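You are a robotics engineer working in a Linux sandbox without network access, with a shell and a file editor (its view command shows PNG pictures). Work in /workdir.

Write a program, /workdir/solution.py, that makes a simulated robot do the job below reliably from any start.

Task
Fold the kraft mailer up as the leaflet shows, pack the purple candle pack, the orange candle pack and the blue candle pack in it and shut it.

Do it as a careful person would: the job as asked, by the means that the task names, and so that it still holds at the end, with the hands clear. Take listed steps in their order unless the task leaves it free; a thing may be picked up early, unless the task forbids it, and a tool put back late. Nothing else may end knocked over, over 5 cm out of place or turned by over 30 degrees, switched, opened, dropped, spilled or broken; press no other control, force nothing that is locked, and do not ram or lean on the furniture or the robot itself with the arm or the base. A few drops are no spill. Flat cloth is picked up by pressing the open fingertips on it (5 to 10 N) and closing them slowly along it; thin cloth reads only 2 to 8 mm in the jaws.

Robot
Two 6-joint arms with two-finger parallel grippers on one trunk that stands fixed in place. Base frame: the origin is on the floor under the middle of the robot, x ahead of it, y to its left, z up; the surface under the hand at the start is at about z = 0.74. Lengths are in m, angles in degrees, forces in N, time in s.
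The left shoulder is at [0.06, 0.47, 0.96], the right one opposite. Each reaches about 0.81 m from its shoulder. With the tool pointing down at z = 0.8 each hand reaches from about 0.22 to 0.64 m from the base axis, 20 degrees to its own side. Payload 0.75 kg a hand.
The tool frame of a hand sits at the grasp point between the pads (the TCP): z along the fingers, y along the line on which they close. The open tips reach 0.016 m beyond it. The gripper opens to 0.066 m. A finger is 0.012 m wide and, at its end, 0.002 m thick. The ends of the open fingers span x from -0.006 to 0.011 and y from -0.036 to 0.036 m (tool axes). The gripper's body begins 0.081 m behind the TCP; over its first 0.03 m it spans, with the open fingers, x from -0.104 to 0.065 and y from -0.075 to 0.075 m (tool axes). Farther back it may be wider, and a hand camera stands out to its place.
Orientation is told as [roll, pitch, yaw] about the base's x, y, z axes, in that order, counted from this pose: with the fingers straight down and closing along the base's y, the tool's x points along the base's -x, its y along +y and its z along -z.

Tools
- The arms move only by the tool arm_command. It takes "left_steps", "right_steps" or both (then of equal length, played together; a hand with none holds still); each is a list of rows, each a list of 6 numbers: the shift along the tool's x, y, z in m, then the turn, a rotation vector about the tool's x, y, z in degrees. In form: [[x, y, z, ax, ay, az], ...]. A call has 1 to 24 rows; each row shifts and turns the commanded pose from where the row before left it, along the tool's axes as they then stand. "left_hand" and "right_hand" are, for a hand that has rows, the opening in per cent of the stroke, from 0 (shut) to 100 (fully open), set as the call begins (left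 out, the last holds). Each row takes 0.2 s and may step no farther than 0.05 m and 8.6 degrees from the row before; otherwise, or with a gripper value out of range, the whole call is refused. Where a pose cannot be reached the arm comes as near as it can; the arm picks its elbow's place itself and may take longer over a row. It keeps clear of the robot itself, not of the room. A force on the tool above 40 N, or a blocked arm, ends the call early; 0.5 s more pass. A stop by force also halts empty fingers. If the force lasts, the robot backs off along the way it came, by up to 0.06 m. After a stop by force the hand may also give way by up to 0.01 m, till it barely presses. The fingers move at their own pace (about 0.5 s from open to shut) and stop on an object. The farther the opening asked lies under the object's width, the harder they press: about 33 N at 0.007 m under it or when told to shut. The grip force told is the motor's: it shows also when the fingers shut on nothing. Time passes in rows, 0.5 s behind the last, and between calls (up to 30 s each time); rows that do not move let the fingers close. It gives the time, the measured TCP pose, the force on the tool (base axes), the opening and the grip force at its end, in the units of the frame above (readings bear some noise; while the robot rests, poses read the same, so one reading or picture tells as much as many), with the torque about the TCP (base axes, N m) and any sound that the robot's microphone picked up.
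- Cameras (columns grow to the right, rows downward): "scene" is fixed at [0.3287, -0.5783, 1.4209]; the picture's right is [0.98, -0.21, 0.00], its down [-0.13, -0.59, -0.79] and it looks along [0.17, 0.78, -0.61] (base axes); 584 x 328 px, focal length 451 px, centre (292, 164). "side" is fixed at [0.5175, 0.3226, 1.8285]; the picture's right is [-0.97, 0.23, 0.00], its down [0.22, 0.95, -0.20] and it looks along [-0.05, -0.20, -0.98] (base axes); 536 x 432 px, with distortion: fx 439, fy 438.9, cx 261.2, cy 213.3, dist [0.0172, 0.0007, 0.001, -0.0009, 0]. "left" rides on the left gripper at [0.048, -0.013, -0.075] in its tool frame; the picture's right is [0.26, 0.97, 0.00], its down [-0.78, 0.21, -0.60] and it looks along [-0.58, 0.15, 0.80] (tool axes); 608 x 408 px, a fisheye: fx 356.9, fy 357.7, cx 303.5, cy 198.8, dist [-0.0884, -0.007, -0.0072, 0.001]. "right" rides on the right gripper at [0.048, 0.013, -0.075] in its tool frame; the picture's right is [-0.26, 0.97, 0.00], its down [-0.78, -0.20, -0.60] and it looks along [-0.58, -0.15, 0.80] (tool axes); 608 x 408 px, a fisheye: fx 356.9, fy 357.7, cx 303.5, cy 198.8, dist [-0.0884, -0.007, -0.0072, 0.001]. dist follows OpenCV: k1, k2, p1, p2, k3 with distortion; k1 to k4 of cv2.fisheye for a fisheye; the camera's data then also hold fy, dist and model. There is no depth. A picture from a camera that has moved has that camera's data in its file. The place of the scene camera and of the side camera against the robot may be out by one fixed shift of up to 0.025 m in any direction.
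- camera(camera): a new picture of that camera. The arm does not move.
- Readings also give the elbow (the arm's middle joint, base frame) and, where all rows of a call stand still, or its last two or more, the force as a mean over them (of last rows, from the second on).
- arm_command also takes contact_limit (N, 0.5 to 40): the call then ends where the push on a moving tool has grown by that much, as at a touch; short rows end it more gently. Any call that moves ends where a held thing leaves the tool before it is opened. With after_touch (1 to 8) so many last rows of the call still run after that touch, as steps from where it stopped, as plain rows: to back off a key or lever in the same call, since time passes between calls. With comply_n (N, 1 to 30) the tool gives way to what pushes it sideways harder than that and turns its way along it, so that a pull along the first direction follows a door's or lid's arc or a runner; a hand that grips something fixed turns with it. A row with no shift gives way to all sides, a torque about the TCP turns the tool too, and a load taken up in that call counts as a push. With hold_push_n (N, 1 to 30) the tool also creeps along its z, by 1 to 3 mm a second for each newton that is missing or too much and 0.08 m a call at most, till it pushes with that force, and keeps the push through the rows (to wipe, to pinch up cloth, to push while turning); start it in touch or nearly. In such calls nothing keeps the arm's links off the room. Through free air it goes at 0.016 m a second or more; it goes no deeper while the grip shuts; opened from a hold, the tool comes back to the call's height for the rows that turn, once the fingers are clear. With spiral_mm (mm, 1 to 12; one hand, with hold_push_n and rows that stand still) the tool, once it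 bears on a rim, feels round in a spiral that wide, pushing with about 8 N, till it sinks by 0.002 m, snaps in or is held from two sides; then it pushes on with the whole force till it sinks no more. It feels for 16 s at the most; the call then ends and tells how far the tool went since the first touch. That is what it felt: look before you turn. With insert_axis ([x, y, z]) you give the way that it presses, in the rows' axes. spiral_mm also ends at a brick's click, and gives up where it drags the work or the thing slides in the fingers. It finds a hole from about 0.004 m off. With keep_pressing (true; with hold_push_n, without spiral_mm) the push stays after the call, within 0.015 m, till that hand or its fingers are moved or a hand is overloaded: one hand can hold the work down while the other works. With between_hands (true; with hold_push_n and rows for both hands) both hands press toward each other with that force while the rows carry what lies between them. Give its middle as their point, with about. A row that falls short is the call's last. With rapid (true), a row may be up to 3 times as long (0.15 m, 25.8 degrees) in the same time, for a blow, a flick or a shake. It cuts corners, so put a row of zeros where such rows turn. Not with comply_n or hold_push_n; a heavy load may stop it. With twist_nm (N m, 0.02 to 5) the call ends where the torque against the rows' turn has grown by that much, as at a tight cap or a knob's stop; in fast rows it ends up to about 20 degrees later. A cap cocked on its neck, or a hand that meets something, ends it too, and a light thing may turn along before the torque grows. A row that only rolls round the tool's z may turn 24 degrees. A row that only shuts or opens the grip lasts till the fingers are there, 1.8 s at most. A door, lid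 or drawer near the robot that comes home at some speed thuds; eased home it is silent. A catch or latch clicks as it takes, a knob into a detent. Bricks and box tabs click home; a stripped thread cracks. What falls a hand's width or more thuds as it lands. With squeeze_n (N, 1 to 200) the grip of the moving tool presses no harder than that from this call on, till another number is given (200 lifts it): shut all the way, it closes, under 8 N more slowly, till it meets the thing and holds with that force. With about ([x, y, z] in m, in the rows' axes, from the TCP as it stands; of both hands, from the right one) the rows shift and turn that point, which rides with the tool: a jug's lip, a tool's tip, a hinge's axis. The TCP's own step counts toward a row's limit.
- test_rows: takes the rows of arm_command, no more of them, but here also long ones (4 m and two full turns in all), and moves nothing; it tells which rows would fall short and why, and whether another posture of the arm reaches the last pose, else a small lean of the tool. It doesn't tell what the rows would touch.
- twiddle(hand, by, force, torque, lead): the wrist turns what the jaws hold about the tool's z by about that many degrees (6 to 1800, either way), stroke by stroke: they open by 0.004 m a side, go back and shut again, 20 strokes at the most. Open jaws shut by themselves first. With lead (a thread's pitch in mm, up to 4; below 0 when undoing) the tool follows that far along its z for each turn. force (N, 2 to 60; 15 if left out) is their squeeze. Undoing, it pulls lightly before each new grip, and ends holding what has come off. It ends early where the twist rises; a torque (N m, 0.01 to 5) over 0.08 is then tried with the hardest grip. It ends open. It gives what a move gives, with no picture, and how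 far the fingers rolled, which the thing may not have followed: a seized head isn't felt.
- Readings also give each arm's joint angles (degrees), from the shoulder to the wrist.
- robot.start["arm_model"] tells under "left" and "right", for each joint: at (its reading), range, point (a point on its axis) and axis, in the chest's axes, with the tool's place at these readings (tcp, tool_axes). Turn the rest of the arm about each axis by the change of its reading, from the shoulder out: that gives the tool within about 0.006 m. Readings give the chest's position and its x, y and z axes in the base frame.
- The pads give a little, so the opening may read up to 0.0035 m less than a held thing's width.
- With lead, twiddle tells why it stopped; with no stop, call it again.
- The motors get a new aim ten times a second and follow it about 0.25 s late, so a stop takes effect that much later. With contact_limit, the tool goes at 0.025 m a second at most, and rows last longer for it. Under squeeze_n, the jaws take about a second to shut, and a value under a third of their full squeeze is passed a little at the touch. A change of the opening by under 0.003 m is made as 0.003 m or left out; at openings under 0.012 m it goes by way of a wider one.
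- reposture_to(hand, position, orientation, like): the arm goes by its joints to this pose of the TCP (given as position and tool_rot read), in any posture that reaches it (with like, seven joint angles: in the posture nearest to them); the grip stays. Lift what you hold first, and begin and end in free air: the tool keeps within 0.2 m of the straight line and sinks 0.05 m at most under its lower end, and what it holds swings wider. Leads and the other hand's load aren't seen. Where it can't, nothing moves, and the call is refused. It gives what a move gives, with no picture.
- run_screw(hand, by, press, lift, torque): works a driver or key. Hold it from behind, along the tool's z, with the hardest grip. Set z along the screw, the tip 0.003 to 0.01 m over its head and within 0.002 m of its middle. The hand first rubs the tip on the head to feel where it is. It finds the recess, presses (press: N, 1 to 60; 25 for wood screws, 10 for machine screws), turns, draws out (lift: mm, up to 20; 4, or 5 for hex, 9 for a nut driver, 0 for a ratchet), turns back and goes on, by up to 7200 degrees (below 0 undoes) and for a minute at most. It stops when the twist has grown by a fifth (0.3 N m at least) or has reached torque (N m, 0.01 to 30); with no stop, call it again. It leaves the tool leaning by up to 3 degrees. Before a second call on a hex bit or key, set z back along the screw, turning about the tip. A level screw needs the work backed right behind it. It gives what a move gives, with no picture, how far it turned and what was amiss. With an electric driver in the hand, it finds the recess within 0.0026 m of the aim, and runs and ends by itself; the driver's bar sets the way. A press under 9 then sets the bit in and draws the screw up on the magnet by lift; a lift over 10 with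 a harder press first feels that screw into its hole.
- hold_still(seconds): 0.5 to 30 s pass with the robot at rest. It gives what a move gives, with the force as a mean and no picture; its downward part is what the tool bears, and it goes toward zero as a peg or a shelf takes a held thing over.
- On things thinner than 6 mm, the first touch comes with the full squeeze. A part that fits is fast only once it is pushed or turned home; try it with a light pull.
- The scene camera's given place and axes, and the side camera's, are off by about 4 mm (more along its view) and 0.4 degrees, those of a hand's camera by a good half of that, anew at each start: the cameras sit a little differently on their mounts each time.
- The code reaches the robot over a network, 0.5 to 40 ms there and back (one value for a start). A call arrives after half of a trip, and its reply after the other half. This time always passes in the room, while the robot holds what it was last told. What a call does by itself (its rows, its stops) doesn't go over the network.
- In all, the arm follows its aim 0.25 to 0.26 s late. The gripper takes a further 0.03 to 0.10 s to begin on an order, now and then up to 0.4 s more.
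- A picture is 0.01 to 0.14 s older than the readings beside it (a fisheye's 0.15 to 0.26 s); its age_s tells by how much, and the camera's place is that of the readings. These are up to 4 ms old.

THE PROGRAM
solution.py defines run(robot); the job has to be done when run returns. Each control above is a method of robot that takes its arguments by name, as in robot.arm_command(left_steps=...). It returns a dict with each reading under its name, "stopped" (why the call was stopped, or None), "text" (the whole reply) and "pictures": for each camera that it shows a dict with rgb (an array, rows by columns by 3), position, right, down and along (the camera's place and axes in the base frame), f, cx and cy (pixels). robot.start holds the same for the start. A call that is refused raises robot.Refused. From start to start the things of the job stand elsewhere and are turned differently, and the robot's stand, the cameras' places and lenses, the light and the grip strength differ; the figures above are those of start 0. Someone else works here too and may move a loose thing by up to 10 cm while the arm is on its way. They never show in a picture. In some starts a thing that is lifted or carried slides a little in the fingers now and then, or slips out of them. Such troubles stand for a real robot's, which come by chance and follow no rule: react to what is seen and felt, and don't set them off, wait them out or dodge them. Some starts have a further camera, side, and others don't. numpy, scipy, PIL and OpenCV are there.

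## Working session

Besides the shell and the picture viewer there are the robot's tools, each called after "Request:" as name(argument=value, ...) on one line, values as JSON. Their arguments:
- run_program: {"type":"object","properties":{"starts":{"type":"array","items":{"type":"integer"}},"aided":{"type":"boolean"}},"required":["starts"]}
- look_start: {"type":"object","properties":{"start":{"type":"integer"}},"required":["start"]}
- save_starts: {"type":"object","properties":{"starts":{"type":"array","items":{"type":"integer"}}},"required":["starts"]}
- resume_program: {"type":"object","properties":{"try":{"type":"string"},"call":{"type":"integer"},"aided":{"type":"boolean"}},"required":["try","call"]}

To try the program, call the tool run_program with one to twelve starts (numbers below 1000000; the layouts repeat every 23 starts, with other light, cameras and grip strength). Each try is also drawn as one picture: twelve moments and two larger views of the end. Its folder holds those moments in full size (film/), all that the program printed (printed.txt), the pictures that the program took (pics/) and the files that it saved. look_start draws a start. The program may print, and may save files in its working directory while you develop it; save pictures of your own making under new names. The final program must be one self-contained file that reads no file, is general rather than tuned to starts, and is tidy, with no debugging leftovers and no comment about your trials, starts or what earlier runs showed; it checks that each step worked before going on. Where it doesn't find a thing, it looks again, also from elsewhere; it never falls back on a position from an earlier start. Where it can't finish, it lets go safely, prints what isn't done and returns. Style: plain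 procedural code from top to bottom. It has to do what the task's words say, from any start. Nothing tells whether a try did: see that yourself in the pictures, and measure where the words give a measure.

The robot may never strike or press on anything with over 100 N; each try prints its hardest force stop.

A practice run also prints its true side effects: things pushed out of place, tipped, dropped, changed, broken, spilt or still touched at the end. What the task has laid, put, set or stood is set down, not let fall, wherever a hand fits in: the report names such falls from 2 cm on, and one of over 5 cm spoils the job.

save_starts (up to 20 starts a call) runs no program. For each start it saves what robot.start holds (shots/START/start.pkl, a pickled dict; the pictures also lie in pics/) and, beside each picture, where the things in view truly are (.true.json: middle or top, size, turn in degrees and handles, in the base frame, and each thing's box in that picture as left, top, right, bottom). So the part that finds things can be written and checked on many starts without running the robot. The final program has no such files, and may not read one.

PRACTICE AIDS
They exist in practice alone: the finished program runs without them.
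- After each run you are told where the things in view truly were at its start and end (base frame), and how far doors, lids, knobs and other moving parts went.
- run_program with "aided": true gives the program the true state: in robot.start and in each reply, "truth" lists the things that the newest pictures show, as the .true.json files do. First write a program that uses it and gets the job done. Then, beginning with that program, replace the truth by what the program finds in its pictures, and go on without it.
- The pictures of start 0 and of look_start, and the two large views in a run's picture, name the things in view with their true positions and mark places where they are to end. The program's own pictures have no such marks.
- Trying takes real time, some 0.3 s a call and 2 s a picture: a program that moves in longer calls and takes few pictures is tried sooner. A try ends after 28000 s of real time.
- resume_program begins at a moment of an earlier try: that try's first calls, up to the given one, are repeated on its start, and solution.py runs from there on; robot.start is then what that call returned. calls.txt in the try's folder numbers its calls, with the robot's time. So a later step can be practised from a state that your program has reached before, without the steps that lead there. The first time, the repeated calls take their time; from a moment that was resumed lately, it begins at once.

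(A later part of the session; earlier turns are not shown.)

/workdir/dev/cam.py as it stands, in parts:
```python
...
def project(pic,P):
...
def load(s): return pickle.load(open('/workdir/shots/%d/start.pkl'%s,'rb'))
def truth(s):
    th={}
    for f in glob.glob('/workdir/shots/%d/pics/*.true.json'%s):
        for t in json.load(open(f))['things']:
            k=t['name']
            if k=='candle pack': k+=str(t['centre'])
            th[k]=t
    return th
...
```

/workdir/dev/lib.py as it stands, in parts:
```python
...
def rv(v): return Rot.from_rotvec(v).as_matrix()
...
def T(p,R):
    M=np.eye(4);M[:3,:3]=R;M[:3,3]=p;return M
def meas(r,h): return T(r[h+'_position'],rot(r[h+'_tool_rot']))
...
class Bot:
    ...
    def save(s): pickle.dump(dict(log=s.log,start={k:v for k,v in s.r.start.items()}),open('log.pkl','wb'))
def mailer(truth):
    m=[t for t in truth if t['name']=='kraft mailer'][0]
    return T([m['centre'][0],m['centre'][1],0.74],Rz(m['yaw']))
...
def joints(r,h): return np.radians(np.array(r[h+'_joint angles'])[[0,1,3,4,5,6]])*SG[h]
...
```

Request:
run_program(starts=[3,22,12], aided=true)

```text
start 3: the program ran to its end; ended at 290 s after 204 calls; force stops 0; side effects: none; picture: runs/005_start3/film.png
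truly, at the start (base frame, m): kraft mailer middle [0.362, 0.038, 0.741], turned -51.0 degrees; candle pack middle [0.321, -0.263, 0.787], turned -179.0 degrees; kraft mailer inside top [0.365, 0.041, 0.743], turned -51.0 degrees; candle pack middle [0.322, -0.327, 0.787], turned -179.0 degrees; candle pack middle [0.324, -0.391, 0.787], turned -179.0 degrees; kraft mailer front wall middle [0.295, -0.016, 0.741], turned to 0.0 degrees (shut 90.0, open 0.0); order rack middle [0.322, -0.327, 0.756], turned -179.0 degrees; kraft mailer left front ear middle [0.218, 0.08, 0.741], turned to -0.0 degrees (shut 90.0, open 0.0); kraft mailer right front ear middle [0.374, -0.112, 0.741], turned to -0.0 degrees (shut 90.0, open 0.0); kraft mailer left outer wall middle [0.277, 0.144, 0.741], turned to -0.0 degrees (shut 90.0, open 0.0); red t-shirt middle [0.67, -0.457, 0.767], its own corners (two of the hem, then the upper outer ends) [[0.644, -0.534, 0.745], [0.567, -0.38, 0.745], [0.695, -0.393, 0.745], [0.683, -0.478, 0.745]], the middle of its top edge [0.697, -0.39, 0.746], 19% lying open; kraft mailer right outer wall middle [0.448, -0.067, 0.741], turned to -0.0 degrees (shut 90.0, open 0.0); kraft mailer back wall middle [0.43, 0.093, 0.741], turned to -0.0 degrees (shut 90.0, open 0.0); kraft mailer left wall top middle [0.254, 0.171, 0.741], turned to -0.0 degrees (shut 90.0, open 0.0); plastic tray middle [0.65, -0.47, 0.758], turned -90.0 degrees; kraft mailer left back ear middle [0.35, 0.188, 0.741], turned to 0.0 degrees (shut 90.0, open 0.0)
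truly, at the end (base frame, m): kraft mailer middle [0.362, 0.038, 0.741], turned -51.0 degrees; candle pack middle [0.321, -0.263, 0.787], turned -179.0 degrees; kraft mailer inside top [0.365, 0.041, 0.743], turned -51.0 degrees; candle pack middle [0.322, -0.327, 0.787], turned -179.0 degrees; candle pack middle [0.324, -0.391, 0.787], turned -179.0 degrees; order rack middle [0.322, -0.327, 0.756], turned -179.0 degrees; kraft mailer left lid wing middle [0.422, 0.236, 0.741], turned to 0.0 degrees (shut 90.0, open 0.0); kraft mailer left inner wall middle [0.232, 0.199, 0.741], turned to 0.0 degrees (shut 90.0, open 0.0); kraft mailer left back ear middle [0.35, 0.188, 0.741], turned to 0.0 degrees (shut 90.0, open 0.0); kraft mailer left wall top middle [0.254, 0.171, 0.741], turned to -0.0 degrees (shut 90.0, open 0.0); kraft mailer left outer wall middle [0.277, 0.144, 0.741], turned to -0.0 degrees (shut 90.0, open 0.0); kraft mailer right front ear middle [0.374, -0.112, 0.741], turned to -0.0 degrees (shut 90.0, open 0.0); kraft mailer lid middle [0.495, 0.146, 0.741], turned to -0.0 degrees (shut 90.0, open 0.0); kraft mailer tuck flap middle [0.558, 0.198, 0.741], turned to -0.0 degrees (shut 90.0, open 0.0); kraft mailer left front ear middle [0.218, 0.08, 0.741], turned to -0.0 degrees (shut 90.0, open 0.0); plastic tray middle [0.65, -0.47, 0.758], turned -90.0 degrees
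truly, parts that move: kraft mailer front wall turns from 90 (shut) to 0 (open) degrees: 0 at the start, 0 to 0 on the way, 0 at the end; kraft mailer left front ear turns from 90 (shut) to 0 (open) degrees: -0 at the start, -0 to -0 on the way, -0 at the end; kraft mailer right front ear turns from 90 (shut) to 0 (open) degrees: -0 at the start, -0 to -0 on the way, -0 at the end; kraft mailer left outer wall turns from 90 (shut) to 0 (open) degrees: -0 at the start, -0 to -0 on the way, -0 at the end; kraft mailer right outer wall turns from 90 (shut) to 0 (open) degrees: -0 at the start, -0 to -0 on the way, -0 at the end; kraft mailer back wall turns from 90 (shut) to 0 (open) degrees: -0 at the start, -0 to -0 on the way, -0 at the end; kraft mailer left wall top turns from 90 (shut) to 0 (open) degrees: -0 at the start, -0 to -0 on the way, -0 at the end; kraft mailer left back ear turns from 90 (shut) to 0 (open) degrees: 0 at the start, 0 to 0 on the way, 0 at the end
0, 2.5] gap 0.066 t 160.2
  right [0.3054 0.0145 0.9305] [ 14.8  -1.5 -16.3] err [  1.9  -2.1 -12.9] F [5.6, 11.0, -0.4] gap 0.066 t 165.6
  right [ 0.4711 -0.0992  0.9129] [ 10.9  27.9 179.9] err [-2.8 -1.4 -2.7] F [-7.8, -11.1, -0.9] gap 0.066 t 174.2
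  right [ 0.4833 -0.0941  0.8862] [ 0.2  0.9 84. ] err [-0.8 -2.  -2.2] F [-13.1, -11.6, -1.8] gap 0.066 t 179.6
  right [0.3394 0.0847 0.9359] [ 40.3  10.9 -58.8] err [  3.4  -1.6 -16.7] F [6.2, 12.9, -1.8] gap 0.066 t 186.7
  right [0.2888 0.0037 0.8977] [ 30.7  -7.2 -53.7] err [  4.2  -2.4 -10.3] F [3.0, 9.4, -1.9] gap 0.066 t 189.9
  right [ 0.5469 -0.0523  0.8462] [-20.7  28.7 157.9] err [-1.1 -2.8 -2.3] F [-10.3, -8.8, 1.1] gap 0.066 t 198.8
  right [ 0.3398 -0.0935  0.8658] [ 24.1 -11.1  -3.8] err [ 4.  -4.3 -7. ] F [6.0, 6.9, -2.3] gap 0.066 t 206.2
  right [0.3469 0.0033 0.8377] [  4.4  -0.1 -77.6] err [ 3.5 -6.3 -2.9] F [-7.5, -13.1, 0.5] gap 0.066 t 211.2
  right [0.4028 0.1097 0.9118] [ -37.    40.1 -146.1] err [  0.3  -2.2 -19.6] F [9.4, 11.7, -4.6] gap 0.066 t 216.0
  right [ 0.4177 -0.0724  0.9192] [ 0.2 -0.6 35. ] err [ -2.9  -2.1 -16.1] F [-0.5, -1.4, -4.5] gap 0.066 t 224.2
  right [ 0.3953 -0.0516  0.93  ] [-15.3  -6.8 160.5] err [  0.4   0.1 -11.5] F [9.7, 11.1, -0.1] gap 0.066 t 230.4
  right [ 0.3793 -0.1196  0.9236] [ 1.4  4.5 28.3] err [ 0.5  1.2 -8.5] F [7.9, 9.0, -1.3] gap 0.066 t 236.6
  right [ 0.3898 -0.0721  0.8852] [ -0.6  27.1 104.7] err [ 2.  -4.2 -2. ] F [-9.7, -15.6, -1.3] gap 0.066 t 241.6
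  right [ 0.2993 -0.06    0.9081] [ -0.1  -0.5 -35.1] err [ 5.3 -2.7 -9.1] F [7.0, 10.4, 0.1] gap 0.066 t 248.2
  right [ 0.3613 -0.127   0.9026] [18.7 -2.4 37.7] err [ 0.8 -0.5 -7. ] F [9.0, 6.9, -1.7] gap 0.066 t 252.9
  right [ 0.4382 -0.0531  0.8697] [ 20.5  15.9 -18.3] err [-3.6 -3.2 -4.7] F [-9.6, -7.5, -0.1] gap 0.066 t 257.1
  right [0.291  0.1184 0.8666] [-21.1  17.2 155. ] err [ 3.6 -6.  -7.1] F [-4.4, -14.2, 0.2] gap 0.066 t 265.5
  right [ 0.512  -0.1365  0.9187] [31.8  6.2 27. ] err [ 0.6 -2.7 -3.6] F [-14.7, -7.7, -2.2] gap 0.066 t 272.6
  right [ 0.365  -0.052   0.9314] [-14.7   3.3   9.9] err [  0.1   1.4 -14.9] F [10.3, 14.0, 0.0] gap 0.066 t 276.5
  right [0.4532 0.0185 0.9128] [  -5.6   31.7 -112.5] err [  0.6  -1.2 -16. ] F [11.1, 11.8, -0.9] gap 0.066 t 282.9
  right [0.4532 0.0185 1.    ] [  -5.6   31.7 -112.5] err [ -0.2  -2.8 -21.4] F [-0.4, -0.3, -5.1] gap 0.066 t 286.1
  right [ 0.3  -0.42  1.  ] [0. 0. 0.] err [1.2 1.2 1.6] F [6.0, 2.8, 2.2] gap 0.066 t 290.0

start 22: the program ran to its end; ended at 288 s after 206 calls; force stops 0; side effects: none; picture: runs/005_start22/film.png
truly, at the start (base frame, m): kraft mailer middle [0.385, 0.007, 0.741], turned -55.0 degrees; candle pack middle [0.293, -0.28, 0.787], turned -102.0 degrees; kraft mailer inside top [0.389, 0.009, 0.743], turned -55.0 degrees; candle pack middle [0.355, -0.292, 0.787], turned -102.0 degrees; candle pack middle [0.418, -0.305, 0.787], turned -102.0 degrees; order rack middle [0.355, -0.292, 0.756], turned -102.0 degrees; kraft mailer front wall middle [0.314, -0.043, 0.741], turned to 0.0 degrees (shut 90.0, open 0.0); kraft mailer left outer wall middle [0.308, 0.118, 0.741], turned to -0.0 degrees (shut 90.0, open 0.0); kraft mailer back wall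 middle [0.456, 0.056, 0.741], turned to -0.0 degrees (shut 90.0, open 0.0); kraft mailer left front ear middle [0.245, 0.06, 0.741], turned to -0.0 degrees (shut 90.0, open 0.0); kraft mailer left back ear middle [0.384, 0.157, 0.741], turned to 0.0 degrees (shut 90.0, open 0.0); kraft mailer left wall top middle [0.287, 0.148, 0.741], turned to 0.0 degrees (shut 90.0, open 0.0); kraft mailer left inner wall middle [0.267, 0.177, 0.741], turned to 0.0 degrees (shut 90.0, open 0.0); kraft mailer right outer wall middle [0.463, -0.105, 0.741], turned to -0.0 degrees (shut 90.0, open 0.0); kraft mailer right front ear middle [0.386, -0.144, 0.741], turned to -0.0 degrees (shut 90.0, open 0.0); kraft mailer lid middle [0.526, 0.104, 0.741], turned to -0.0 degrees (shut 90.0, open 0.0)
truly, at the end (base frame, m): kraft mailer middle [0.385, 0.007, 0.741], turned -55.0 degrees; candle pack middle [0.293, -0.28, 0.787], turned -102.0 degrees; kraft mailer inside top [0.389, 0.009, 0.743], turned -55.0 degrees; candle pack middle [0.355, -0.292, 0.787], turned -102.0 degrees; candle pack middle [0.418, -0.305, 0.787], turned -102.0 degrees; order rack middle [0.355, -0.292, 0.756], turned -102.0 degrees; kraft mailer left inner wall middle [0.267, 0.177, 0.741], turned to 0.0 degrees (shut 90.0, open 0.0); kraft mailer left lid wing middle [0.46, 0.2, 0.741], turned to 0.0 degrees (shut 90.0, open 0.0); kraft mailer left wall top middle [0.287, 0.148, 0.741], turned to 0.0 degrees (shut 90.0, open 0.0); kraft mailer left back ear middle [0.384, 0.157, 0.741], turned to 0.0 degrees (shut 90.0, open 0.0); kraft mailer right front ear middle [0.386, -0.144, 0.741], turned to -0.0 degrees (shut 90.0, open 0.0); kraft mailer left outer wall middle [0.308, 0.118, 0.741], turned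 to -0.0 degrees (shut 90.0, open 0.0); kraft mailer right inner wall middle [0.503, -0.164, 0.741], turned to 0.0 degrees (shut 90.0, open 0.0); kraft mailer right wall top middle [0.483, -0.135, 0.741], turned to 0.0 degrees (shut 90.0, open 0.0); plastic tray middle [0.65, -0.47, 0.758], turned -90.0 degrees; red t-shirt middle [0.67, -0.457, 0.767], its own corners (two of the hem, then the upper outer ends) [[0.644, -0.534, 0.745], [0.567, -0.38, 0.745], [0.695, -0.393, 0.745], [0.683, -0.478, 0.745]], the middle of its top edge [0.697, -0.39, 0.746], 19% lying open
truly, parts that move: kraft mailer front wall turns from 90 (shut) to 0 (open) degrees: 0 at the start, 0 to 0 on the way, 0 at the end; kraft mailer left outer wall turns from 90 (shut) to 0 (open) degrees: -0 at the start, -0 to -0 on the way, -0 at the end; kraft mailer back wall turns from 90 (shut) to 0 (open) degrees: -0 at the start, -0 to -0 on the way, -0 at the end; kraft mailer left front ear turns from 90 (shut) to 0 (open) degrees: -0 at the start, -0 to -0 on the way, -0 at the end; kraft mailer left back ear turns from 90 (shut) to 0 (open) degrees: 0 at the start, 0 to 0 on the way, 0 at the end; kraft mailer left wall top turns from 90 (shut) to 0 (open) degrees: 0 at the start, 0 to 0 on the way, 0 at the end; kraft mailer left inner wall turns from 90 (shut) to 0 (open) degrees: 0 at the start, 0 to 0 on the way, 0 at the end; kraft mailer right outer wall turns from 90 (shut) to 0 (open) degrees: -0 at the start, -0 to -0 on the way, -0 at the end
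 162.0
  right [ 0.4941 -0.1302  0.9129] [ 10.9  27.9 179.9] err [-3.2 -0.6 -1.1] F [-7.5, -8.0, -0.4] gap 0.0659 t 170.6
  right [ 0.4319 -0.1072  0.8096] [  -5.4    0.8 -170.2] err [3.3 0.5 3.7] F [-0.2, 0.7, 2.8] gap 0.0659 t 174.5
  right [ 0.5063 -0.1251  0.8862] [ 0.2  0.9 84. ] err [-1.4 -0.5 -1.8] F [-12.0, -9.8, -1.2] gap 0.0659 t 180.1
  right [0.2725 0.0718 0.8129] [ 29.9  -4.6 -25.1] err [  1.5  -3.9 -17. ] F [4.2, 10.0, -4.6] gap 0.0659 t 186.2
  right [0.3624 0.0537 0.9359] [ 40.3  10.9 -58.8] err [ -2.   -4.1 -20.7] F [0.3, 0.9, -4.6] gap 0.0659 t 190.1
  right [ 0.3118 -0.0273  0.8977] [ 30.7  -7.2 -53.7] err [  4.6  -2.2 -10.7] F [4.3, 7.8, -4.4] gap 0.0659 t 193.4
  right [ 0.5699 -0.0833  0.8462] [-20.7  28.7 157.9] err [-3.4 -2.2 -2.5] F [-9.2, -6.8, 2.4] gap 0.0659 t 202.4
  right [0.4424 0.0104 0.9135] [  20.    46.9 -136.2] err [  1.   -1.4 -15.4] F [5.1, 9.1, -3.1] gap 0.0659 t 206.7
  right [ 0.4407 -0.1034  0.9192] [ 0.2 -0.6 35. ] err [-1.5 -1.5 -5.2] F [-6.8, -6.0, -2.6] gap 0.0659 t 215.3
  right [ 0.3127 -0.0434  0.8866] [-41.1   0.7  94.8] err [  2.7  -2.5 -10.4] F [3.4, 8.3, -3.2] gap 0.0659 t 220.3
  right [ 0.4023 -0.1506  0.9236] [ 1.4  4.5 28.3] err [-2.1 -1.9 -6.9] F [-2.9, -3.8, -2.2] gap 0.0659 t 225.4
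  right [ 0.4128 -0.1031  0.8852] [ -0.6  27.1 104.7] err [ 1.1 -2.9 -1.4] F [-7.7, -10.9, -0.3] gap 0.0659 t 230.5
  right [ 0.3223 -0.091   0.9081] [ -0.1  -0.5 -35.1] err [  3.   -3.5 -10.1] F [5.9, 8.6, -1.0] gap 0.0659 t 237.1
  right [ 0.3843 -0.158   0.9026] [18.7 -2.4 37.7] err [-0.2 -2.1 -7.8] F [7.2, 6.4, -2.5] gap 0.0659 t 242.0
  right [0.387  0.0145 0.8547] [ -0.8 -16.3 -17.1] err [ 1.4 -2.1 -2.8] F [-7.7, -14.2, 0.2] gap 0.0659 t 246.9
  right [ 0.4612 -0.0841  0.8697] [ 20.5  15.9 -18.3] err [  1.4  -5.  -13.8] F [9.7, 7.8, -2.4] gap 0.0659 t 250.7
  right [0.314  0.0874 0.8666] [-21.1  17.2 155. ] err [ 2.  -6.4 -5.3] F [-3.9, -11.8, 0.2] gap 0.0659 t 259.0
  right [ 0.388  -0.083   0.9314] [-14.7   3.3   9.9] err [ -0.7  -3.  -16. ] F [5.8, 7.3, -2.4] gap 0.0659 t 265.9
  right [ 0.4762 -0.0125  0.9128] [  -5.6   31.7 -112.5] err [ -1.8  -1.  -16.5] F [10.4, 10.4, -1.4] gap 0.0659 t 272.4
  right [ 0.2844 -0.0308  0.8436] [-3.1  0.1 85.5] err [  3.   -5.3 -13.4] F [5.2, 9.9, -3.3] gap 0.0659 t 281.1
  right [ 0.2844 -0.0308  1.    ] [-3.1  0.1 85.5] err [  2.5  -3.8 -16. ] F [0.8, 0.6, -3.5] gap 0.0659 t 285.0
  right [ 0.3  -0.42  1.  ] [0. 0. 0.] err [0.6 1.  0.5] F [4.6, 0.9, 2.1] gap 0.0659 t 288.2

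start 12: the program ran to its end; ended at 270 s after 205 calls; force stops 0; side effects: none; picture: runs/005_start12/film.png
truly, at the start (base frame, m): kraft mailer middle [0.398, 0.108, 0.741], turned -59.0 degrees; candle pack middle [0.369, -0.212, 0.787], turned -88.0 degrees; kraft mailer inside top [0.401, 0.11, 0.743], turned -59.0 degrees; candle pack middle [0.433, -0.21, 0.787], turned -88.0 degrees; candle pack middle [0.497, -0.209, 0.787], turned -88.0 degrees; order rack middle [0.433, -0.21, 0.756], turned -88.0 degrees; kraft mailer right front ear middle [0.387, -0.042, 0.741], turned to -0.0 degrees (shut 90.0, open 0.0); kraft mailer front wall middle [0.323, 0.064, 0.741], turned to 0.0 degrees (shut 90.0, open 0.0); kraft mailer left front ear middle [0.261, 0.171, 0.741], turned to -0.0 degrees (shut 90.0, open 0.0); kraft mailer left outer wall middle [0.328, 0.225, 0.741], turned to -0.0 degrees (shut 90.0, open 0.0); kraft mailer right inner wall middle [0.503, -0.07, 0.741], turned to 0.0 degrees (shut 90.0, open 0.0); kraft mailer right wall top middle [0.485, -0.04, 0.741], turned to 0.0 degrees (shut 90.0, open 0.0); kraft mailer left wall top middle [0.31, 0.256, 0.741], turned to -0.0 degrees (shut 90.0, open 0.0); kraft mailer right outer wall middle [0.467, -0.009, 0.741], turned to -0.0 degrees (shut 90.0, open 0.0); kraft mailer back wall middle [0.472, 0.152, 0.741], turned to -0.0 degrees (shut 90.0, open 0.0); kraft mailer left back ear middle [0.408, 0.258, 0.741], turned to 0.0 degrees (shut 90.0, open 0.0)
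truly, at the end (base frame, m): kraft mailer middle [0.398, 0.108, 0.741], turned -59.0 degrees; candle pack middle [0.369, -0.212, 0.787], turned -88.0 degrees; kraft mailer inside top [0.401, 0.11, 0.743], turned -59.0 degrees; candle pack middle [0.433, -0.21, 0.787], turned -88.0 degrees; candle pack middle [0.497, -0.209, 0.787], turned -88.0 degrees; kraft mailer left inner wall middle [0.292, 0.286, 0.741], turned to 0.0 degrees (shut 90.0, open 0.0); kraft mailer left wall top middle [0.31, 0.256, 0.741], turned to -0.0 degrees (shut 90.0, open 0.0); kraft mailer left back ear middle [0.408, 0.258, 0.741], turned to 0.0 degrees (shut 90.0, open 0.0); kraft mailer left outer wall middle [0.328, 0.225, 0.741], turned to -0.0 degrees (shut 90.0, open 0.0); kraft mailer left lid wing middle [0.486, 0.295, 0.741], turned to 0.0 degrees (shut 90.0, open 0.0); order rack middle [0.433, -0.21, 0.756], turned -88.0 degrees; kraft mailer left front ear middle [0.261, 0.171, 0.741], turned to -0.0 degrees (shut 90.0, open 0.0); kraft mailer back wall middle [0.472, 0.152, 0.741], turned to -0.0 degrees (shut 90.0, open 0.0); kraft mailer lid middle [0.545, 0.195, 0.741], turned to -0.0 degrees (shut 90.0, open 0.0); kraft mailer front wall middle [0.323, 0.064, 0.741], turned to 0.0 degrees (shut 90.0, open 0.0); kraft mailer tuck flap middle [0.615, 0.237, 0.741], turned to -0.0 degrees (shut 90.0, open 0.0)
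truly, parts that move: kraft mailer right front ear turns from 90 (shut) to 0 (open) degrees: -0 at the start, -0 to -0 on the way, -0 at the end; kraft mailer front wall turns from 90 (shut) to 0 (open) degrees: 0 at the start, 0 to 0 on the way, 0 at the end; kraft mailer left front ear turns from 90 (shut) to 0 (open) degrees: -0 at the start, -0 to -0 on the way, -0 at the end; kraft mailer left outer wall turns from 90 (shut) to 0 (open) degrees: -0 at the start, -0 to -0 on the way, -0 at the end; kraft mailer right inner wall turns from 90 (shut) to 0 (open) degrees: 0 at the start, 0 to 0 on the way, 0 at the end; kraft mailer right wall top turns from 90 (shut) to 0 (open) degrees: 0 at the start, 0 to 0 on the way, 0 at the end; kraft mailer left wall top turns from 90 (shut) to 0 (open) degrees: -0 at the start, -0 to -0 on the way, -0 at the end; kraft mailer right outer wall turns from 90 (shut) to 0 (open) degrees: -0 at the start, -0 to -0 on the way, -0 at the end
8, 3.3] gap 0.0659 t 156.0
  right [0.3248 0.0737 0.8977] [ 30.7  -7.2 -53.7] err [  3.3  -1.3 -13.2] F [6.2, 14.6, -2.4] gap 0.0659 t 159.4
  right [ 0.3758 -0.0235  0.8658] [ 24.1 -11.1  -3.8] err [-1.6  0.5 -8.8] F [6.5, 9.9, -2.9] gap 0.0659 t 163.8
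  right [0.4058 0.0002 0.82  ] [ -21.1   47.3 -132.2] err [0.1 4.  6.6] F [2.0, 1.2, 2.6] gap 0.0659 t 170.1
  right [ 0.4153 -0.0496  0.9236] [ 1.4  4.5 28.3] err [ 0.3 -1.5 -0.4] F [-11.7, -12.7, -3.2] gap 0.0659 t 178.3
  right [0.3353 0.01   0.9081] [ -0.1  -0.5 -35.1] err [  1.7  -1.  -10.8] F [9.3, 16.6, -0.3] gap 0.0659 t 182.7
  right [ 0.3973 -0.057   0.9026] [18.7 -2.4 37.7] err [-1.2  1.  -8.9] F [10.1, 10.8, -1.7] gap 0.0659 t 187.5
  right [0.4442 0.0724 0.8501] [ 23.5  24.2 -89.7] err [ 1.5 -4.5 -0.6] F [-7.6, -12.8, 1.1] gap 0.0659 t 193.9
  right [ 0.4106 -0.0583  0.8132] [-3.1 10.7 91.5] err [-1.3  2.3  1.1] F [-3.9, -4.8, 0.5] gap 0.0659 t 202.2
  right [0.2783 0.1099 0.9394] [33.3  3.  -1.6] err [  3.9  -1.9 -14.4] F [7.6, 13.5, -1.5] gap 0.0659 t 207.8
  right [ 0.3179 -0.0774  0.8654] [-2.  -3.8 61.8] err [-0.8  1.6 -6.3] F [4.9, 9.8, -2.2] gap 0.0659 t 212.4
  right [0.3521 0.0681 0.8776] [-20.4 -12.   82.8] err [-0.3 -3.4 -1.7] F [-6.3, -13.3, -0.2] gap 0.0659 t 216.0
  right [ 0.4711 -0.0697  0.8516] [  0.6 -10.5 124.4] err [-0.9 -1.4 -0.1] F [-13.8, -11.3, -0.8] gap 0.0659 t 220.2
  right [0.4293 0.022  0.9088] [-32.1  -7.  125.3] err [  0.6   0.3 -12.1] F [8.2, 11.2, -1.6] gap 0.0659 t 223.8
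  right [0.4977 0.0108 0.8065] [-33.7  13.6 167.5] err [-2.8 -1.3 -0.4] F [-9.9, -8.2, 2.7] gap 0.0659 t 227.8
  right [0.3541 0.1385 0.9266] [ -26.8   36.5 -164.4] err [ -2.   -2.7 -23.6] F [0.0, 0.0, -4.6] gap 0.0659 t 231.6
  right [ 0.3263 -0.0277  0.8892] [-1.6  3.8 17.3] err [ -2.4   0.2 -10.5] F [1.0, 1.4, -2.7] gap 0.0659 t 239.9
  right [0.4142 0.0302 0.8269] [ 27.1  -1.5 -50.4] err [-0.4  2.7  4.3] F [1.5, 3.0, 2.8] gap 0.0659 t 244.8
  right [ 0.3024 -0.0089  0.9314] [ -0.9   0.3 -22.2] err [  2.   -4.2 -11.7] F [-0.7, -0.6, -3.9] gap 0.0659 t 248.9
  right [ 0.3638 -0.0787  0.8968] [  0.4 -16.2 105.7] err [-1.6  1.1 -7.6] F [7.7, 8.7, -2.1] gap 0.0659 t 255.1
  right [0.4271 0.0557 0.866 ] [  -2.3   53.9 -176.8] err [ 1.3 -3.9 -0.9] F [-5.8, -13.2, 1.8] gap 0.0659 t 260.5
  right [0.4271 0.0557 1.    ] [  -2.3   53.9 -176.8] err [  2.   -2.7 -19.2] F [0.1, -1.4, -5.4] gap 0.0659 t 264.1
  right [ 0.3  -0.42  1.  ] [0. 0. 0.] err [-0.4  1.8  0.2] F [5.6, 1.8, 1.8] gap 0.0659 t 270.4
```

```bash
cd /workdir; cat > dev/vis.py <<'E'
from lib import *
from cam import *
from scipy import ndimage as ndi
HALF=[(0,-108),(8,-111),(11,-119),(100,-119),(125,-117),(149,-102),(149,-62),(146,-57),None,(150,54*-1),(168,-54),None,(175,-51),(239,-48),(239,-39),None,(239,-16),(239,16),None,(239,39),(239,48),(175,51),None,(168,54),(150,54),None,(146,57),(149,62),(149,102),(125,117),(108,118.5),None,(108,124),(125,135),(141,155),(149,170),(149,199),(95,220),None,(88,226),(87,268),(82,279),(72,283),(0,283)]
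TH=.003
def outline(half=None,ds=4):
    half=half or HALF;P=[];N=[]
    for a,b in zip(half,half[1:]):
        if a is None or b is None: continue
        a=np.array(a,float);b=np.array(b,float);L=np.linalg.norm(b-a);t=(b-a)/L;n=max(1,int(L/ds))
        for i in range(n):
            for s in(1,-1):
                P.append((a+(b-a)*(i+.5)/n)*[s,1]);N.append([t[1]*s,-t[0]])
    return np.c_[np.array(P)/1000,np.zeros(len(P))],np.c_[np.array(N),np.zeros(len(P))]
def campose(p):
    R=np.array([p['right'],p['down'],p['along']]).T;u,_,v=np.linalg.svd(R);return T(p['position'],u@v)
def withpose(p,C):
    q=dict(p);q['position']=C[:3,3];q['right'],q['down'],q['along']=C[:3,:3].T;return q
def feat(rgb):
    f=cv2.GaussianBlur(rgb.astype(np.float32),(0,0),.8)
    return np.log(f[...,0]+6)-.5*np.log(f[...,2]+6)-.5*np.log(f[...,1]+6),f.mean(2)
def step(C,d): return C@T(d[:3],rv(d[3:]))
def pnp(pic,C,half=None,ranges=(45,35,25,16,10,6,4,3,3),dbg=None):
    """C: camera pose in the blank's frame"""
    P0,N=outline(half);k,g=feat(pic['rgb']);H,W=k.shape
    bright=np.percentile(g,80);bad=ndi.binary_dilation(ndi.binary_opening(g<.5*bright,iterations=3),iterations=3).astype(np.float32)
    for rg in ranges:
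        P=P0.copy();P[:,2]=np.where(((C[:3,3]-P)*N).sum(1)>0,0,TH)
        q=withpose(pic,C);uv=project(q,P);tn=project(q,P+.001*np.cross([0,0,1],N))-uv
        n=np.c_[tn[:,1],-tn[:,0]];n/=np.linalg.norm(n,axis=1)[:,None];n*=np.sign(((project(q,P+.001*N)-uv)*n).sum(1))[:,None]
        s=np.arange(-rg-4,rg+4.1,.5);X=(uv[:,None]+s[None,:,None]*n[:,None]).astype(np.float32)
        K=cv2.remap(k,X[...,0],X[...,1],cv2.INTER_LINEAR);B=cv2.remap(bad,X[...,0],X[...,1],cv2.INTER_LINEAR,borderValue=1)
        G=-ndi.gaussian_filter1d(K,2.5,axis=1,order=1)*(ndi.maximum_filter1d(B,7,axis=1)<.1)
        Gw=G*np.exp(-.5*(s/rg)**2);Gw[:,:8]=0;Gw[:,-8:]=0
        j=Gw.argmax(1).clip(1,len(s)-2);i=np.arange(len(j));a,b,c=G[i,j-1],G[i,j],G[i,j+1]
        good=(b>.018)&(b>=a*.97)&(b>=c*.97)&(a>0)&(c>0)&(((P-C[:3,3])@C[:3,2])>.02)
        e=s[j]+.5*np.clip(.5*(a-c)/(a-2*b+c-1e-9),-1,1)
        J=np.stack([((project(withpose(pic,step(C,d)),P)-uv)*n).sum(1)/1e-5 for d in np.eye(6)*1e-5],1)
        J,e=J[good],e[good]
        if len(e)<15: return C,None
        pr=np.diag(1/np.array([.02]*3+[.1]*3)**2)*(max(1,rg/3)**2*4 if rg>5 else .3)
        d=np.zeros(6)
        for it in range(8):
            r=e-J@d;w=1/(1+(r/max(.6,rg/5))**2);A=(J.T*w)@J+pr;d=np.linalg.solve(A,(J.T*w)@e)
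        C=step(C,d)
    if dbg is not None:
        im=pic['rgb'].copy()
        for u,gd in zip(uv,good):
            if 0<=u[0]<W and 0<=u[1]<H: im[int(u[1]+.5)%H,int(u[0]+.5)%W]=(0,0,255) if gd else (255,0,0)
        dbg.append(im)
    vis=(B[:,len(s)//2]<.1).sum()
    return C,dict(n=int((abs(r)<1.5).sum()),vis=int(vis),rms=float(np.sqrt((w*r*r).sum()/w.sum())),cov=np.linalg.inv(A))
def montage(ims,f,cols=3,scale=1):
    ims=[cv2.resize(i,None,fx=scale,fy=scale,interpolation=cv2.INTER_AREA if scale<1 else cv2.INTER_CUBIC) for i in ims]
    h=max(i.shape[0] for i in ims);w=max(i.shape[1] for i in ims);rows=-(-len(ims)//cols)
    W=np.zeros((h*rows,w*cols,3),np.uint8)
    for k,i in enumerate(ims): W[h*(k//cols):h*(k//cols)+i.shape[0],w*(k%cols):w*(k%cols)+i.shape[1]]=i
    cv2.imwrite(f,W[...,::-1])
E
cat > dev/t3.py <<'E'
from vis import *
acc=0;wt=0;res={}
for st in (3,22,12):
    D=pickle.load(open('/workdir/runs/005_start%d/log.pkl'%st,'rb'));M=mailer(D['start']['truth']);dbg=[];res[st]=[]
    for l in D['log'][2:]:
        C0=np.linalg.inv(M)@campose(l['pic']);C,inf=pnp(l['pic'],C0,dbg=dbg)
        if inf is None: continue
        good=inf['n']>.7*inf['vis'] and inf['n']>50
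        h=l['cam'];A=meas(l['read'],h);At=M@C@np.linalg.inv(campose(l['pic']))@A
        if st==3 and h=='left': print(h,np.round(np.degrees(joints(l['read'],h))),inf['n'],inf['vis'],round(inf['rms'],2),np.round(1000*(At[:3,3]-A[:3,3]),1),np.round(np.degrees(Rot.from_matrix(At[:3,:3]@A[:3,:3].T).as_rotvec()),1),np.round(1000*np.sqrt(np.diag(inf['cov'])[:3]),1))
        if good:
            res[st].append((l,C,inf))
            q=withpose(l['pic'],C);k,g=feat(q['rgb'])
            X,Y=np.meshgrid(np.arange(-.26,.26,.0004),np.arange(.3,-.14,-.0004));P=np.stack([X,Y,0*X+.0015],-1);uv=project(q,P).astype(np.float32)
            ok_=cv2.remap(ndi.binary_erosion(g>.5*np.percentile(g,80),iterations=1).astype(np.float32),uv[...,0],uv[...,1],cv2.INTER_LINEAR)
            d=np.linalg.norm(P-C[:3,3],axis=-1);w=ok_*(C[2,3]/d)**4/d**4*(((P-C[:3,3])@C[:3,2])>.02)
            im=cv2.remap(q['rgb'],uv[...,0],uv[...,1],cv2.INTER_CUBIC).astype(np.float32)
            kr=np.median(q['rgb'][k>np.percentile(k,80)],axis=0);im*=np.array([190,150,105])/kr
            acc=acc+im*w[...,None];wt=wt+w
    print(st,len(res[st]))
    if st==3: montage(dbg[:9],'/workdir/m1.png')
pickle.dump(res,open('/tmp/res.pkl','wb'))
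avg=(acc/(wt[...,None]+1e-9)).clip(0,255).astype(np.uint8);np.save('/tmp/avg.npy',avg)
cv2.imwrite('/workdir/m2.png',avg[...,::-1])
E
cd dev; time python3 t3.py
```

```text
left [ -40.   52.   61.  -43.   88. -111.] 55 93 0.27 [-7.  -4.3 -6.2] [ 0.2 -1.2 -0.4] [1.3 2.8 0.7]
left [-63.  48.  52.  11.  83.  13.] 145 171 0.35 [-1.5 -6.2 -3.4] [-1.1 -0.7 -0.9] [1.3 0.8 0.6]
left [-44.  37.  69. -39.  79. -42.] 134 205 0.38 [-3.4 -5.2 -4.7] [-0.2 -1.8  0.2] [1.  1.3 0.3]
left [-53.  40.  53.   9.  83.  57.] 117 142 0.43 [-6.9 -9.1 -1.1] [-0.5 -1.7 -0.6] [1.8 1.7 0.5]
left [-49.  18. 125.   4.  36.  53.] 107 154 0.37 [-2.8 -4.8 -1.8] [-1.1 -0.7 -0.4] [0.3 0.2 0.3]
left [-54.  50.  48.  10.  90. -52.] 120 151 0.48 [ 0.4 -0.4 -2.3] [-1.  -0.8 -1.2] [1.2 0.5 0.4]
left [ -39.   16.  109.  -51.   50. -116.] 78 100 0.29 [-5.  -5.8 -3. ] [ 1.1 -1.7 -0.2] [3.2 1.6 0.5]
left [ -44.   27.   99.  -34.   43. -125.] 71 113 0.26 [-2.   2.5 -5. ] [-1.2 -0.7  0.2] [1.8 1.2 0.4]
left [-56.  40.  66.  26.  81. -11.] 131 155 0.39 [-0.5 -3.7 -3.9] [-1.  -0.9 -1.4] [1.7 1.  0.5]
left [ -52.   18.  101.  -14.   62. -115.] 92 111 0.38 [-3.1 -4.6 -8.1] [ 1.2 -1.  -0.4] [0.8 2.7 0.6]
left [-63.  42.  56.   6.  81. -71.] 152 192 0.34 [-3.9  1.  -1.1] [-1.5 -1.  -1.3] [1.3 0.4 0.5]
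left [-69.  23.  93.  46.  67.   4.] 146 164 0.39 [-5.9 -8.  -4. ] [-0.4 -0.7 -1.2] [2.6 1.1 0.6]
left [-39.  50.  48.  -3.  80.  60.] 124 142 0.4 [-1.1 -4.4  0.4] [-0.9 -1.2 -0.8] [1.  1.2 0.6]
left [ -54.   25.   85.  -21.   68. -158.] 60 81 0.24 [-9.5 -3.5 -5.3] [-0.2 -1.8 -0.7] [4.5 4.1 3.5]
left [-48.  50.  73.   1. 103.   8.] 51 76 0.46 [-1.4 -4.1 -6.4] [ 0.7 -0.4 -0. ] [0.9 1.3 0.3]
left [-29.  11. 125. -40.  38. -19.] 145 189 0.32 [ 2.1  1.9 -0. ] [ 0.2 -0.8 -0. ] [0.5 0.7 0.4]
left [ -56.   40.   71.  -20.   76. -140.] 71 99 0.33 [-5.8 -1.  -6.4] [-0.5 -0.8 -0.6] [1.4 2.6 1.6]
left [ -35.   37.   83.  -65.   35. -140.] 141 161 0.35 [-3.6 -1.5  0.9] [ 0.7 -1.4  0.4] [1.4 1.  0.3]
left [-44.  22. 101.  -4.  62. -63.] 112 143 0.33 [ 4.8 -1.4  2.3] [-1.2  0.6  0.2] [0.6 1.1 0.5]
left [-58.  38.  76.   8.  63.  11.] 109 132 0.36 [-2.7 -7.1 -3.2] [-1.  -1.2 -0.6] [1.8 0.7 1.1]
left [-58.  19. 103.  12.  50. -24.] 181 209 0.37 [-0.5 -5.  -0.6] [-0.8 -0.8 -0.9] [0.7 0.4 0.2]
left [-46.  38.  61.  -1.  81.  61.] 130 156 0.37 [-4.5 -6.4  0.2] [-0.7 -1.4 -0.5] [1.7 1.4 0.5]
left [-34.  26. 107. -25.  51. -52.] 87 132 0.39 [ 3.2  0.7 -1. ] [-1.  -0.3  0.3] [0.5 0.7 0.4]
left [-60.  29.  76.   2.  76. -38.] 181 204 0.41 [-0.9 -5.1 -2.8] [-0.7 -1.  -0.7] [0.8 0.7 0.3]
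3 40
22 44
12 36
real	0m27.691s
user	0m26.260s
sys	0m3.173s
```

View /workdir/m2.png

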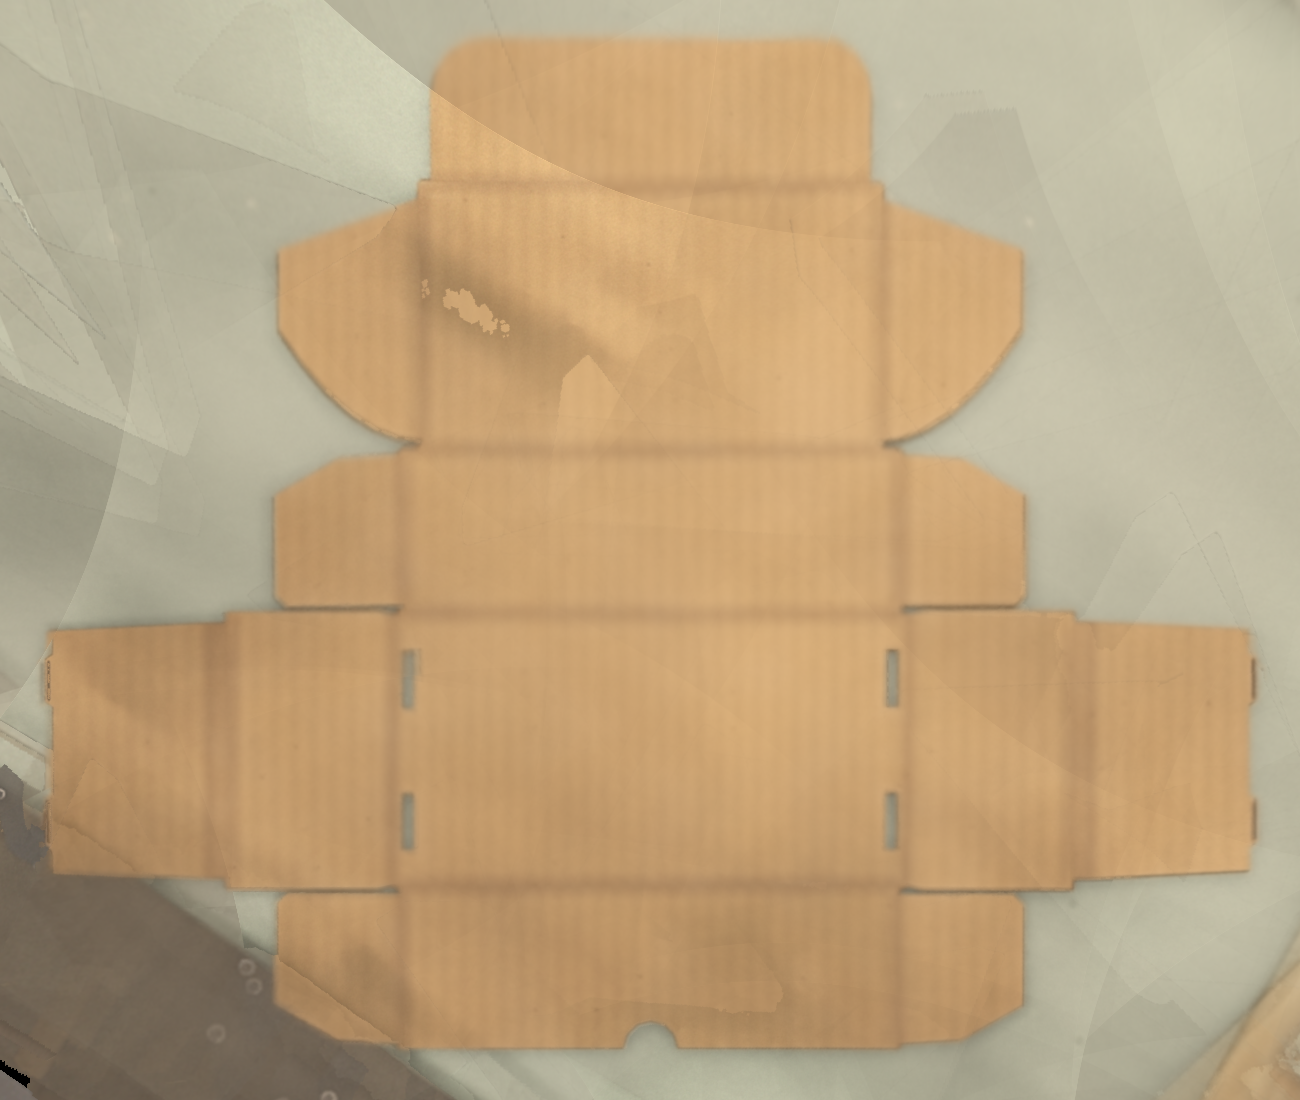

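```bash
cd /workdir/dev; python3 - <<'E'
s=open('vis.py').read()
a=s.index('HALF=');b=s.index('TH=')
s=s[:a]+'''HALF=[(0,-108.3),(5.5,-109.8),(9.5,-113.6),None,(12,-119),(99,-119),None,(102,-117.7),(127,-115.7),(149,-101.5),(149,-61),(145.5,-57.3),None,(151,-55.3),(169,-55.3),None,(172,-51.7),(239.3,-48),(239.3,-39),None,(239.3,-16),(239.3,16),None,(239.3,39),(239.3,48),(172,51.7),None,(169,55.3),(151,55.3),None,(145.5,57.3),(149,61),(149,101.5),(127,115.7),(108,117.3),None,(110,126.5),(125,138),(137,151),(149,168),(149,199.5),(95,219.5),None,(88,229),(88,266),(84.5,277),(77,283),(70,284.5),(0,284.5)]
'''+s[b:]
open('vis.py','w').write(s)
E
cat > t4.py <<'E'
from vis import *
import vis
from scipy.optimize import least_squares
res=pickle.load(open('/tmp/res.pkl','rb'))
out={}
for st in res:
    out[st]=[]
    for l,C,inf in res[st]:
        C,inf=pnp(l['pic'],C,ranges=(4,3,3));out[st].append((l['cam'],joints(l['read'],l['cam']),meas(l['read'],l['cam']),campose(l['pic']),C,inf,l['cmd'][l['cam']],l['read']))
    print(st,np.mean([o[5]['rms'] for o in out[st]]))
pickle.dump(out,open('/tmp/res2.pkl','wb'))
E
python3 t4.py
cat > t5.py <<'E'
from vis import *
from scipy.optimize import least_squares
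out=pickle.load(open('/tmp/res2.pkl','rb'))
def grav(h,q):
    M,J,pts,ax=fk(h,q,True)
    ms=[(0.8,pts[1]*.3+pts[2]*.7,2),(.7,(pts[2]+pts[3])/2,4),(.3,pts[3]+.04*M[:3,2],5),(.6,pts[3]+.11*M[:3,2]-.015*M[:3,0],6)]
    return np.array([sum(np.cross(p-pts[j],[0,0,-9.81*m])@ax[j] for m,p,k in ms if j<k) for j in range(6)])
for st in out:
    M=mailer(load(st)['truth']) if 0 else T(truth(st)['kraft mailer']['centre'][:2]+[.74],Rz(truth(st)['kraft mailer']['yaw']))
    for h in('left','right'):
        O=[o for o in out[st] if o[0]==h]
        G=[grav(h,o[1]) for o in O];L=[np.linalg.cholesky(np.linalg.inv(o[5]['cov']*.3+np.diag([.0004]*3+[.002]*3)**2)).T for o in O]
        def f(x,mode,show=False):
            r=[];E=[]
            for o,g,l in zip(O,G,L):
                q=ik(h,o[2]);dq=x[:6].copy()
                if mode>=1: dq+=x[12:18]*g
                if mode>=2: dq+=x[18:24]*np.tanh(g/.05)
                if mode>=3: dq+=x[24:30]*np.sign(ik(h,o[6])-q)
                A=fk(h,q+dq);X=np.linalg.inv(o[2])@o[3]@T(x[6:9],rv(x[9:12]))
                D=np.linalg.inv(M@T([x[30],x[31],0],rv([0,0,x[32]]))@o[4])@A@X;d=np.r_[D[:3,3],Rot.from_matrix(D[:3,:3]).as_rotvec()];r.append(l@d)
                E.append((M@T([x[30],x[31],0],rv([0,0,x[32]]))@o[4]@np.linalg.inv(X))[:3,3]-A[:3,3])
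            if show: return np.array(E)*1000
            return np.r_[np.concatenate(r),x[:6]/.03,x[6:9]/.003,x[9:12]/.005,x[12:18]/.02,x[18:30]/.01,x[30:32]/.0004,x[32]/.004]
        for mode in range(4):
            s=least_squares(f,np.zeros(33),args=(mode,),loss='soft_l1',x_scale=.01);x=s.x
            print(st,h,mode,round(s.cost),len(O),np.sqrt((f(x,mode,True)**2).mean(0)).round(1),'off',np.degrees(x[:6]).round(1),*((('cam',(x[6:9]*1000).round(1),np.degrees(x[9:12]).round(1)),) if mode==0 else ('',)),np.degrees(x[12:12+6*mode]).round(2).tolist())
E
time python3 t5.py
```

```text
3 0.2956772800811183
22 0.30337690698059044
12 0.29406682865644806
3 left 0 113 18 [1.6 1.9 1.7] off [-0.5 -0.1  0.1  0.2 -1.4  0.3] ('cam', array([-0.5,  0.3,  2.9]), array([-0.1,  0.2,  0.1])) []
3 left 1 111 18 [1.6 1.8 1.7] off [-0.5  0.2  0.2  0.1 -1.3  0.3]  [0.0, -0.01, -0.07, -0.48, 0.07, 0.66]
3 left 2 110 18 [1.6 1.9 1.7] off [-0.5  0.1  0.2  0.2 -1.3  0.2]  [0.0, -0.01, -0.09, -0.22, 0.15, 0.14, -0.0, 0.02, 0.02, -0.07, -0.02, 0.11]
3 left 3 108 18 [1.6 1.8 1.7] off [-0.5  0.3  0.4  0.1 -1.3  0.2]  [0.0, -0.03, -0.15, -0.19, 0.57, 0.13, 0.0, 0.03, 0.04, -0.06, -0.06, 0.08, 0.01, 0.02, -0.05, 0.02, -0.02, 0.05]
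3 right 0 120 22 [1.1 1.4 1.3] off [ 0.6  0.3 -0.2 -2.2  0.9 -1.1] ('cam', array([ 1.8,  0. , -4.1]), array([-0.2, -0.3, -0.4])) []
3 right 1 119 22 [1.1 1.4 1.3] off [ 0.6  0.5 -0.1 -2.2  0.9 -1.2]  [-0.0, -0.0, -0.07, -0.36, 0.06, 0.04]
3 right 2 119 22 [1.1 1.4 1.3] off [ 0.6  0.4 -0.1 -2.2  0.9 -1.2]  [-0.0, -0.0, -0.07, -0.4, 0.06, -0.09, 0.0, 0.05, -0.01, 0.01, 0.0, 0.02]
3 right 3 115 22 [1.1 1.3 1.2] off [ 0.6  0.6 -0.2 -2.1  0.9 -1.2]  [0.0, -0.03, -0.03, -0.28, 0.22, -0.11, -0.0, 0.07, -0.02, -0.01, -0.03, 0.01, -0.01, -0.04, -0.06, -0.15, 0.06, -0.05]
22 left 0 177 22 [1.1 1.6 1.9] off [-1.3  0.8 -0.5  4.5  0.6  0.7] ('cam', array([-0.8,  0.1, -5. ]), array([-0.1,  0.1,  0.1])) []
22 left 1 171 22 [1.  1.6 1.9] off [-1.3  1.3 -1.4  4.5  0.5  0.7]  [-0.0, -0.04, 0.21, -0.66, -0.28, 0.2]
22 left 2 170 22 [1.  1.6 1.9] off [-1.3  1.3 -1.4  4.5  0.5  0.7]  [0.0, -0.05, 0.23, -0.32, -0.15, 0.16, -0.0, 0.12, -0.12, -0.09, -0.04, 0.02]
22 left 3 167 22 [1.  1.6 1.8] off [-1.3  1.6 -1.4  4.4  0.5  0.7]  [0.0, -0.09, 0.24, -0.34, -0.28, 0.14, -0.0, 0.13, -0.12, -0.11, -0.03, -0.0, -0.01, 0.07, 0.01, 0.02, -0.01, -0.02]
22 right 0 101 22 [0.8 1.1 1. ] off [ 1.4  0.1 -0.3 -2.2 -1.7  0.3] ('cam', array([-3.7, -1.1,  6.4]), array([-0.3,  0. ,  0. ])) []
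22 right 1 99 22 [0.8 1.1 1. ] off [ 1.4  0.2  0.2 -2.2 -1.7  0.3]  [-0.0, -0.01, -0.15, 0.05, 0.13, -0.46]
22 right 2 99 22 [0.8 1.1 1. ] off [ 1.4  0.2  0.1 -2.2 -1.7  0.3]  [0.0, -0.01, -0.14, 0.18, 0.46, -0.13, 0.0, 0.02, 0.01, -0.03, -0.07, -0.04]
22 right 3 98 22 [0.8 1.1 1. ] off [ 1.4  0.2  0.1 -2.1 -1.8  0.3]  [-0.0, -0.01, -0.13, 0.14, 0.42, -0.1, -0.0, 0.02, 0.01, -0.04, -0.08, -0.06, -0.0, 0.0, 0.0, -0.15, -0.03, -0.03]
12 left 0 73 14 [1.  1.  1.4] off [-0.2 -0.2  0.2 -1.3 -2.3 -2. ] ('cam', array([ 2.9,  0.2, -3.5]), array([-0.1,  0. , -0. ])) []
12 left 1 70 14 [1.  1.  1.4] off [-0.2 -0.4  0.5 -1.3 -2.2 -2. ]  [-0.0, 0.03, -0.12, -0.12, 0.09, 1.32]
12 left 2 67 14 [1.1 1.  1.4] off [-0.2 -0.4  0.5 -1.3 -2.2 -2. ]  [0.0, 0.04, -0.15, 0.36, 0.9, 0.05, -0.0, -0.05, 0.06, -0.11, -0.17, 0.19]
12 left 3 63 14 [1.  0.9 1.4] off [-0.2 -0.6  0.7 -1.3 -2.  -2. ]  [0.0, 0.04, -0.15, 0.26, 0.84, 0.02, 0.0, -0.06, 0.07, -0.07, -0.21, 0.12, 0.05, 0.01, 0.02, -0.0, 0.15, 0.07]
12 right 0 79 22 [0.9 1.3 0.9] off [-1.1 -0.1 -0.1  3.2 -0.1  2.1] ('cam', array([-1.4,  1.6,  2.3]), array([-0.1,  0.1,  0.2])) []
12 right 1 77 22 [0.9 1.2 0.9] off [-1.1  0.1 -0.5  3.2 -0.1  2.1]  [0.0, -0.02, 0.13, -0.27, -0.26, -0.67]
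12 right 2 77 22 [0.9 1.2 0.9] off [-1.1  0.1 -0.5  3.2 -0.1  2.1]  [-0.0, -0.02, 0.13, -0.49, -0.29, -0.09, 0.0, 0.01, -0.05, 0.05, 0.01, -0.07]
12 right 3 73 22 [0.9 1.2 0.9] off [-1.1  0.3 -1.1  3.2 -0.1  2.1]  [-0.0, -0.06, 0.35, -0.35, -0.34, -0.05, -0.0, 0.04, -0.11, 0.03, -0.03, -0.07, 0.02, 0.04, 0.05, 0.03, -0.0, -0.01]
real	0m41.685s
user	0m41.801s
sys	0m0.068s
```

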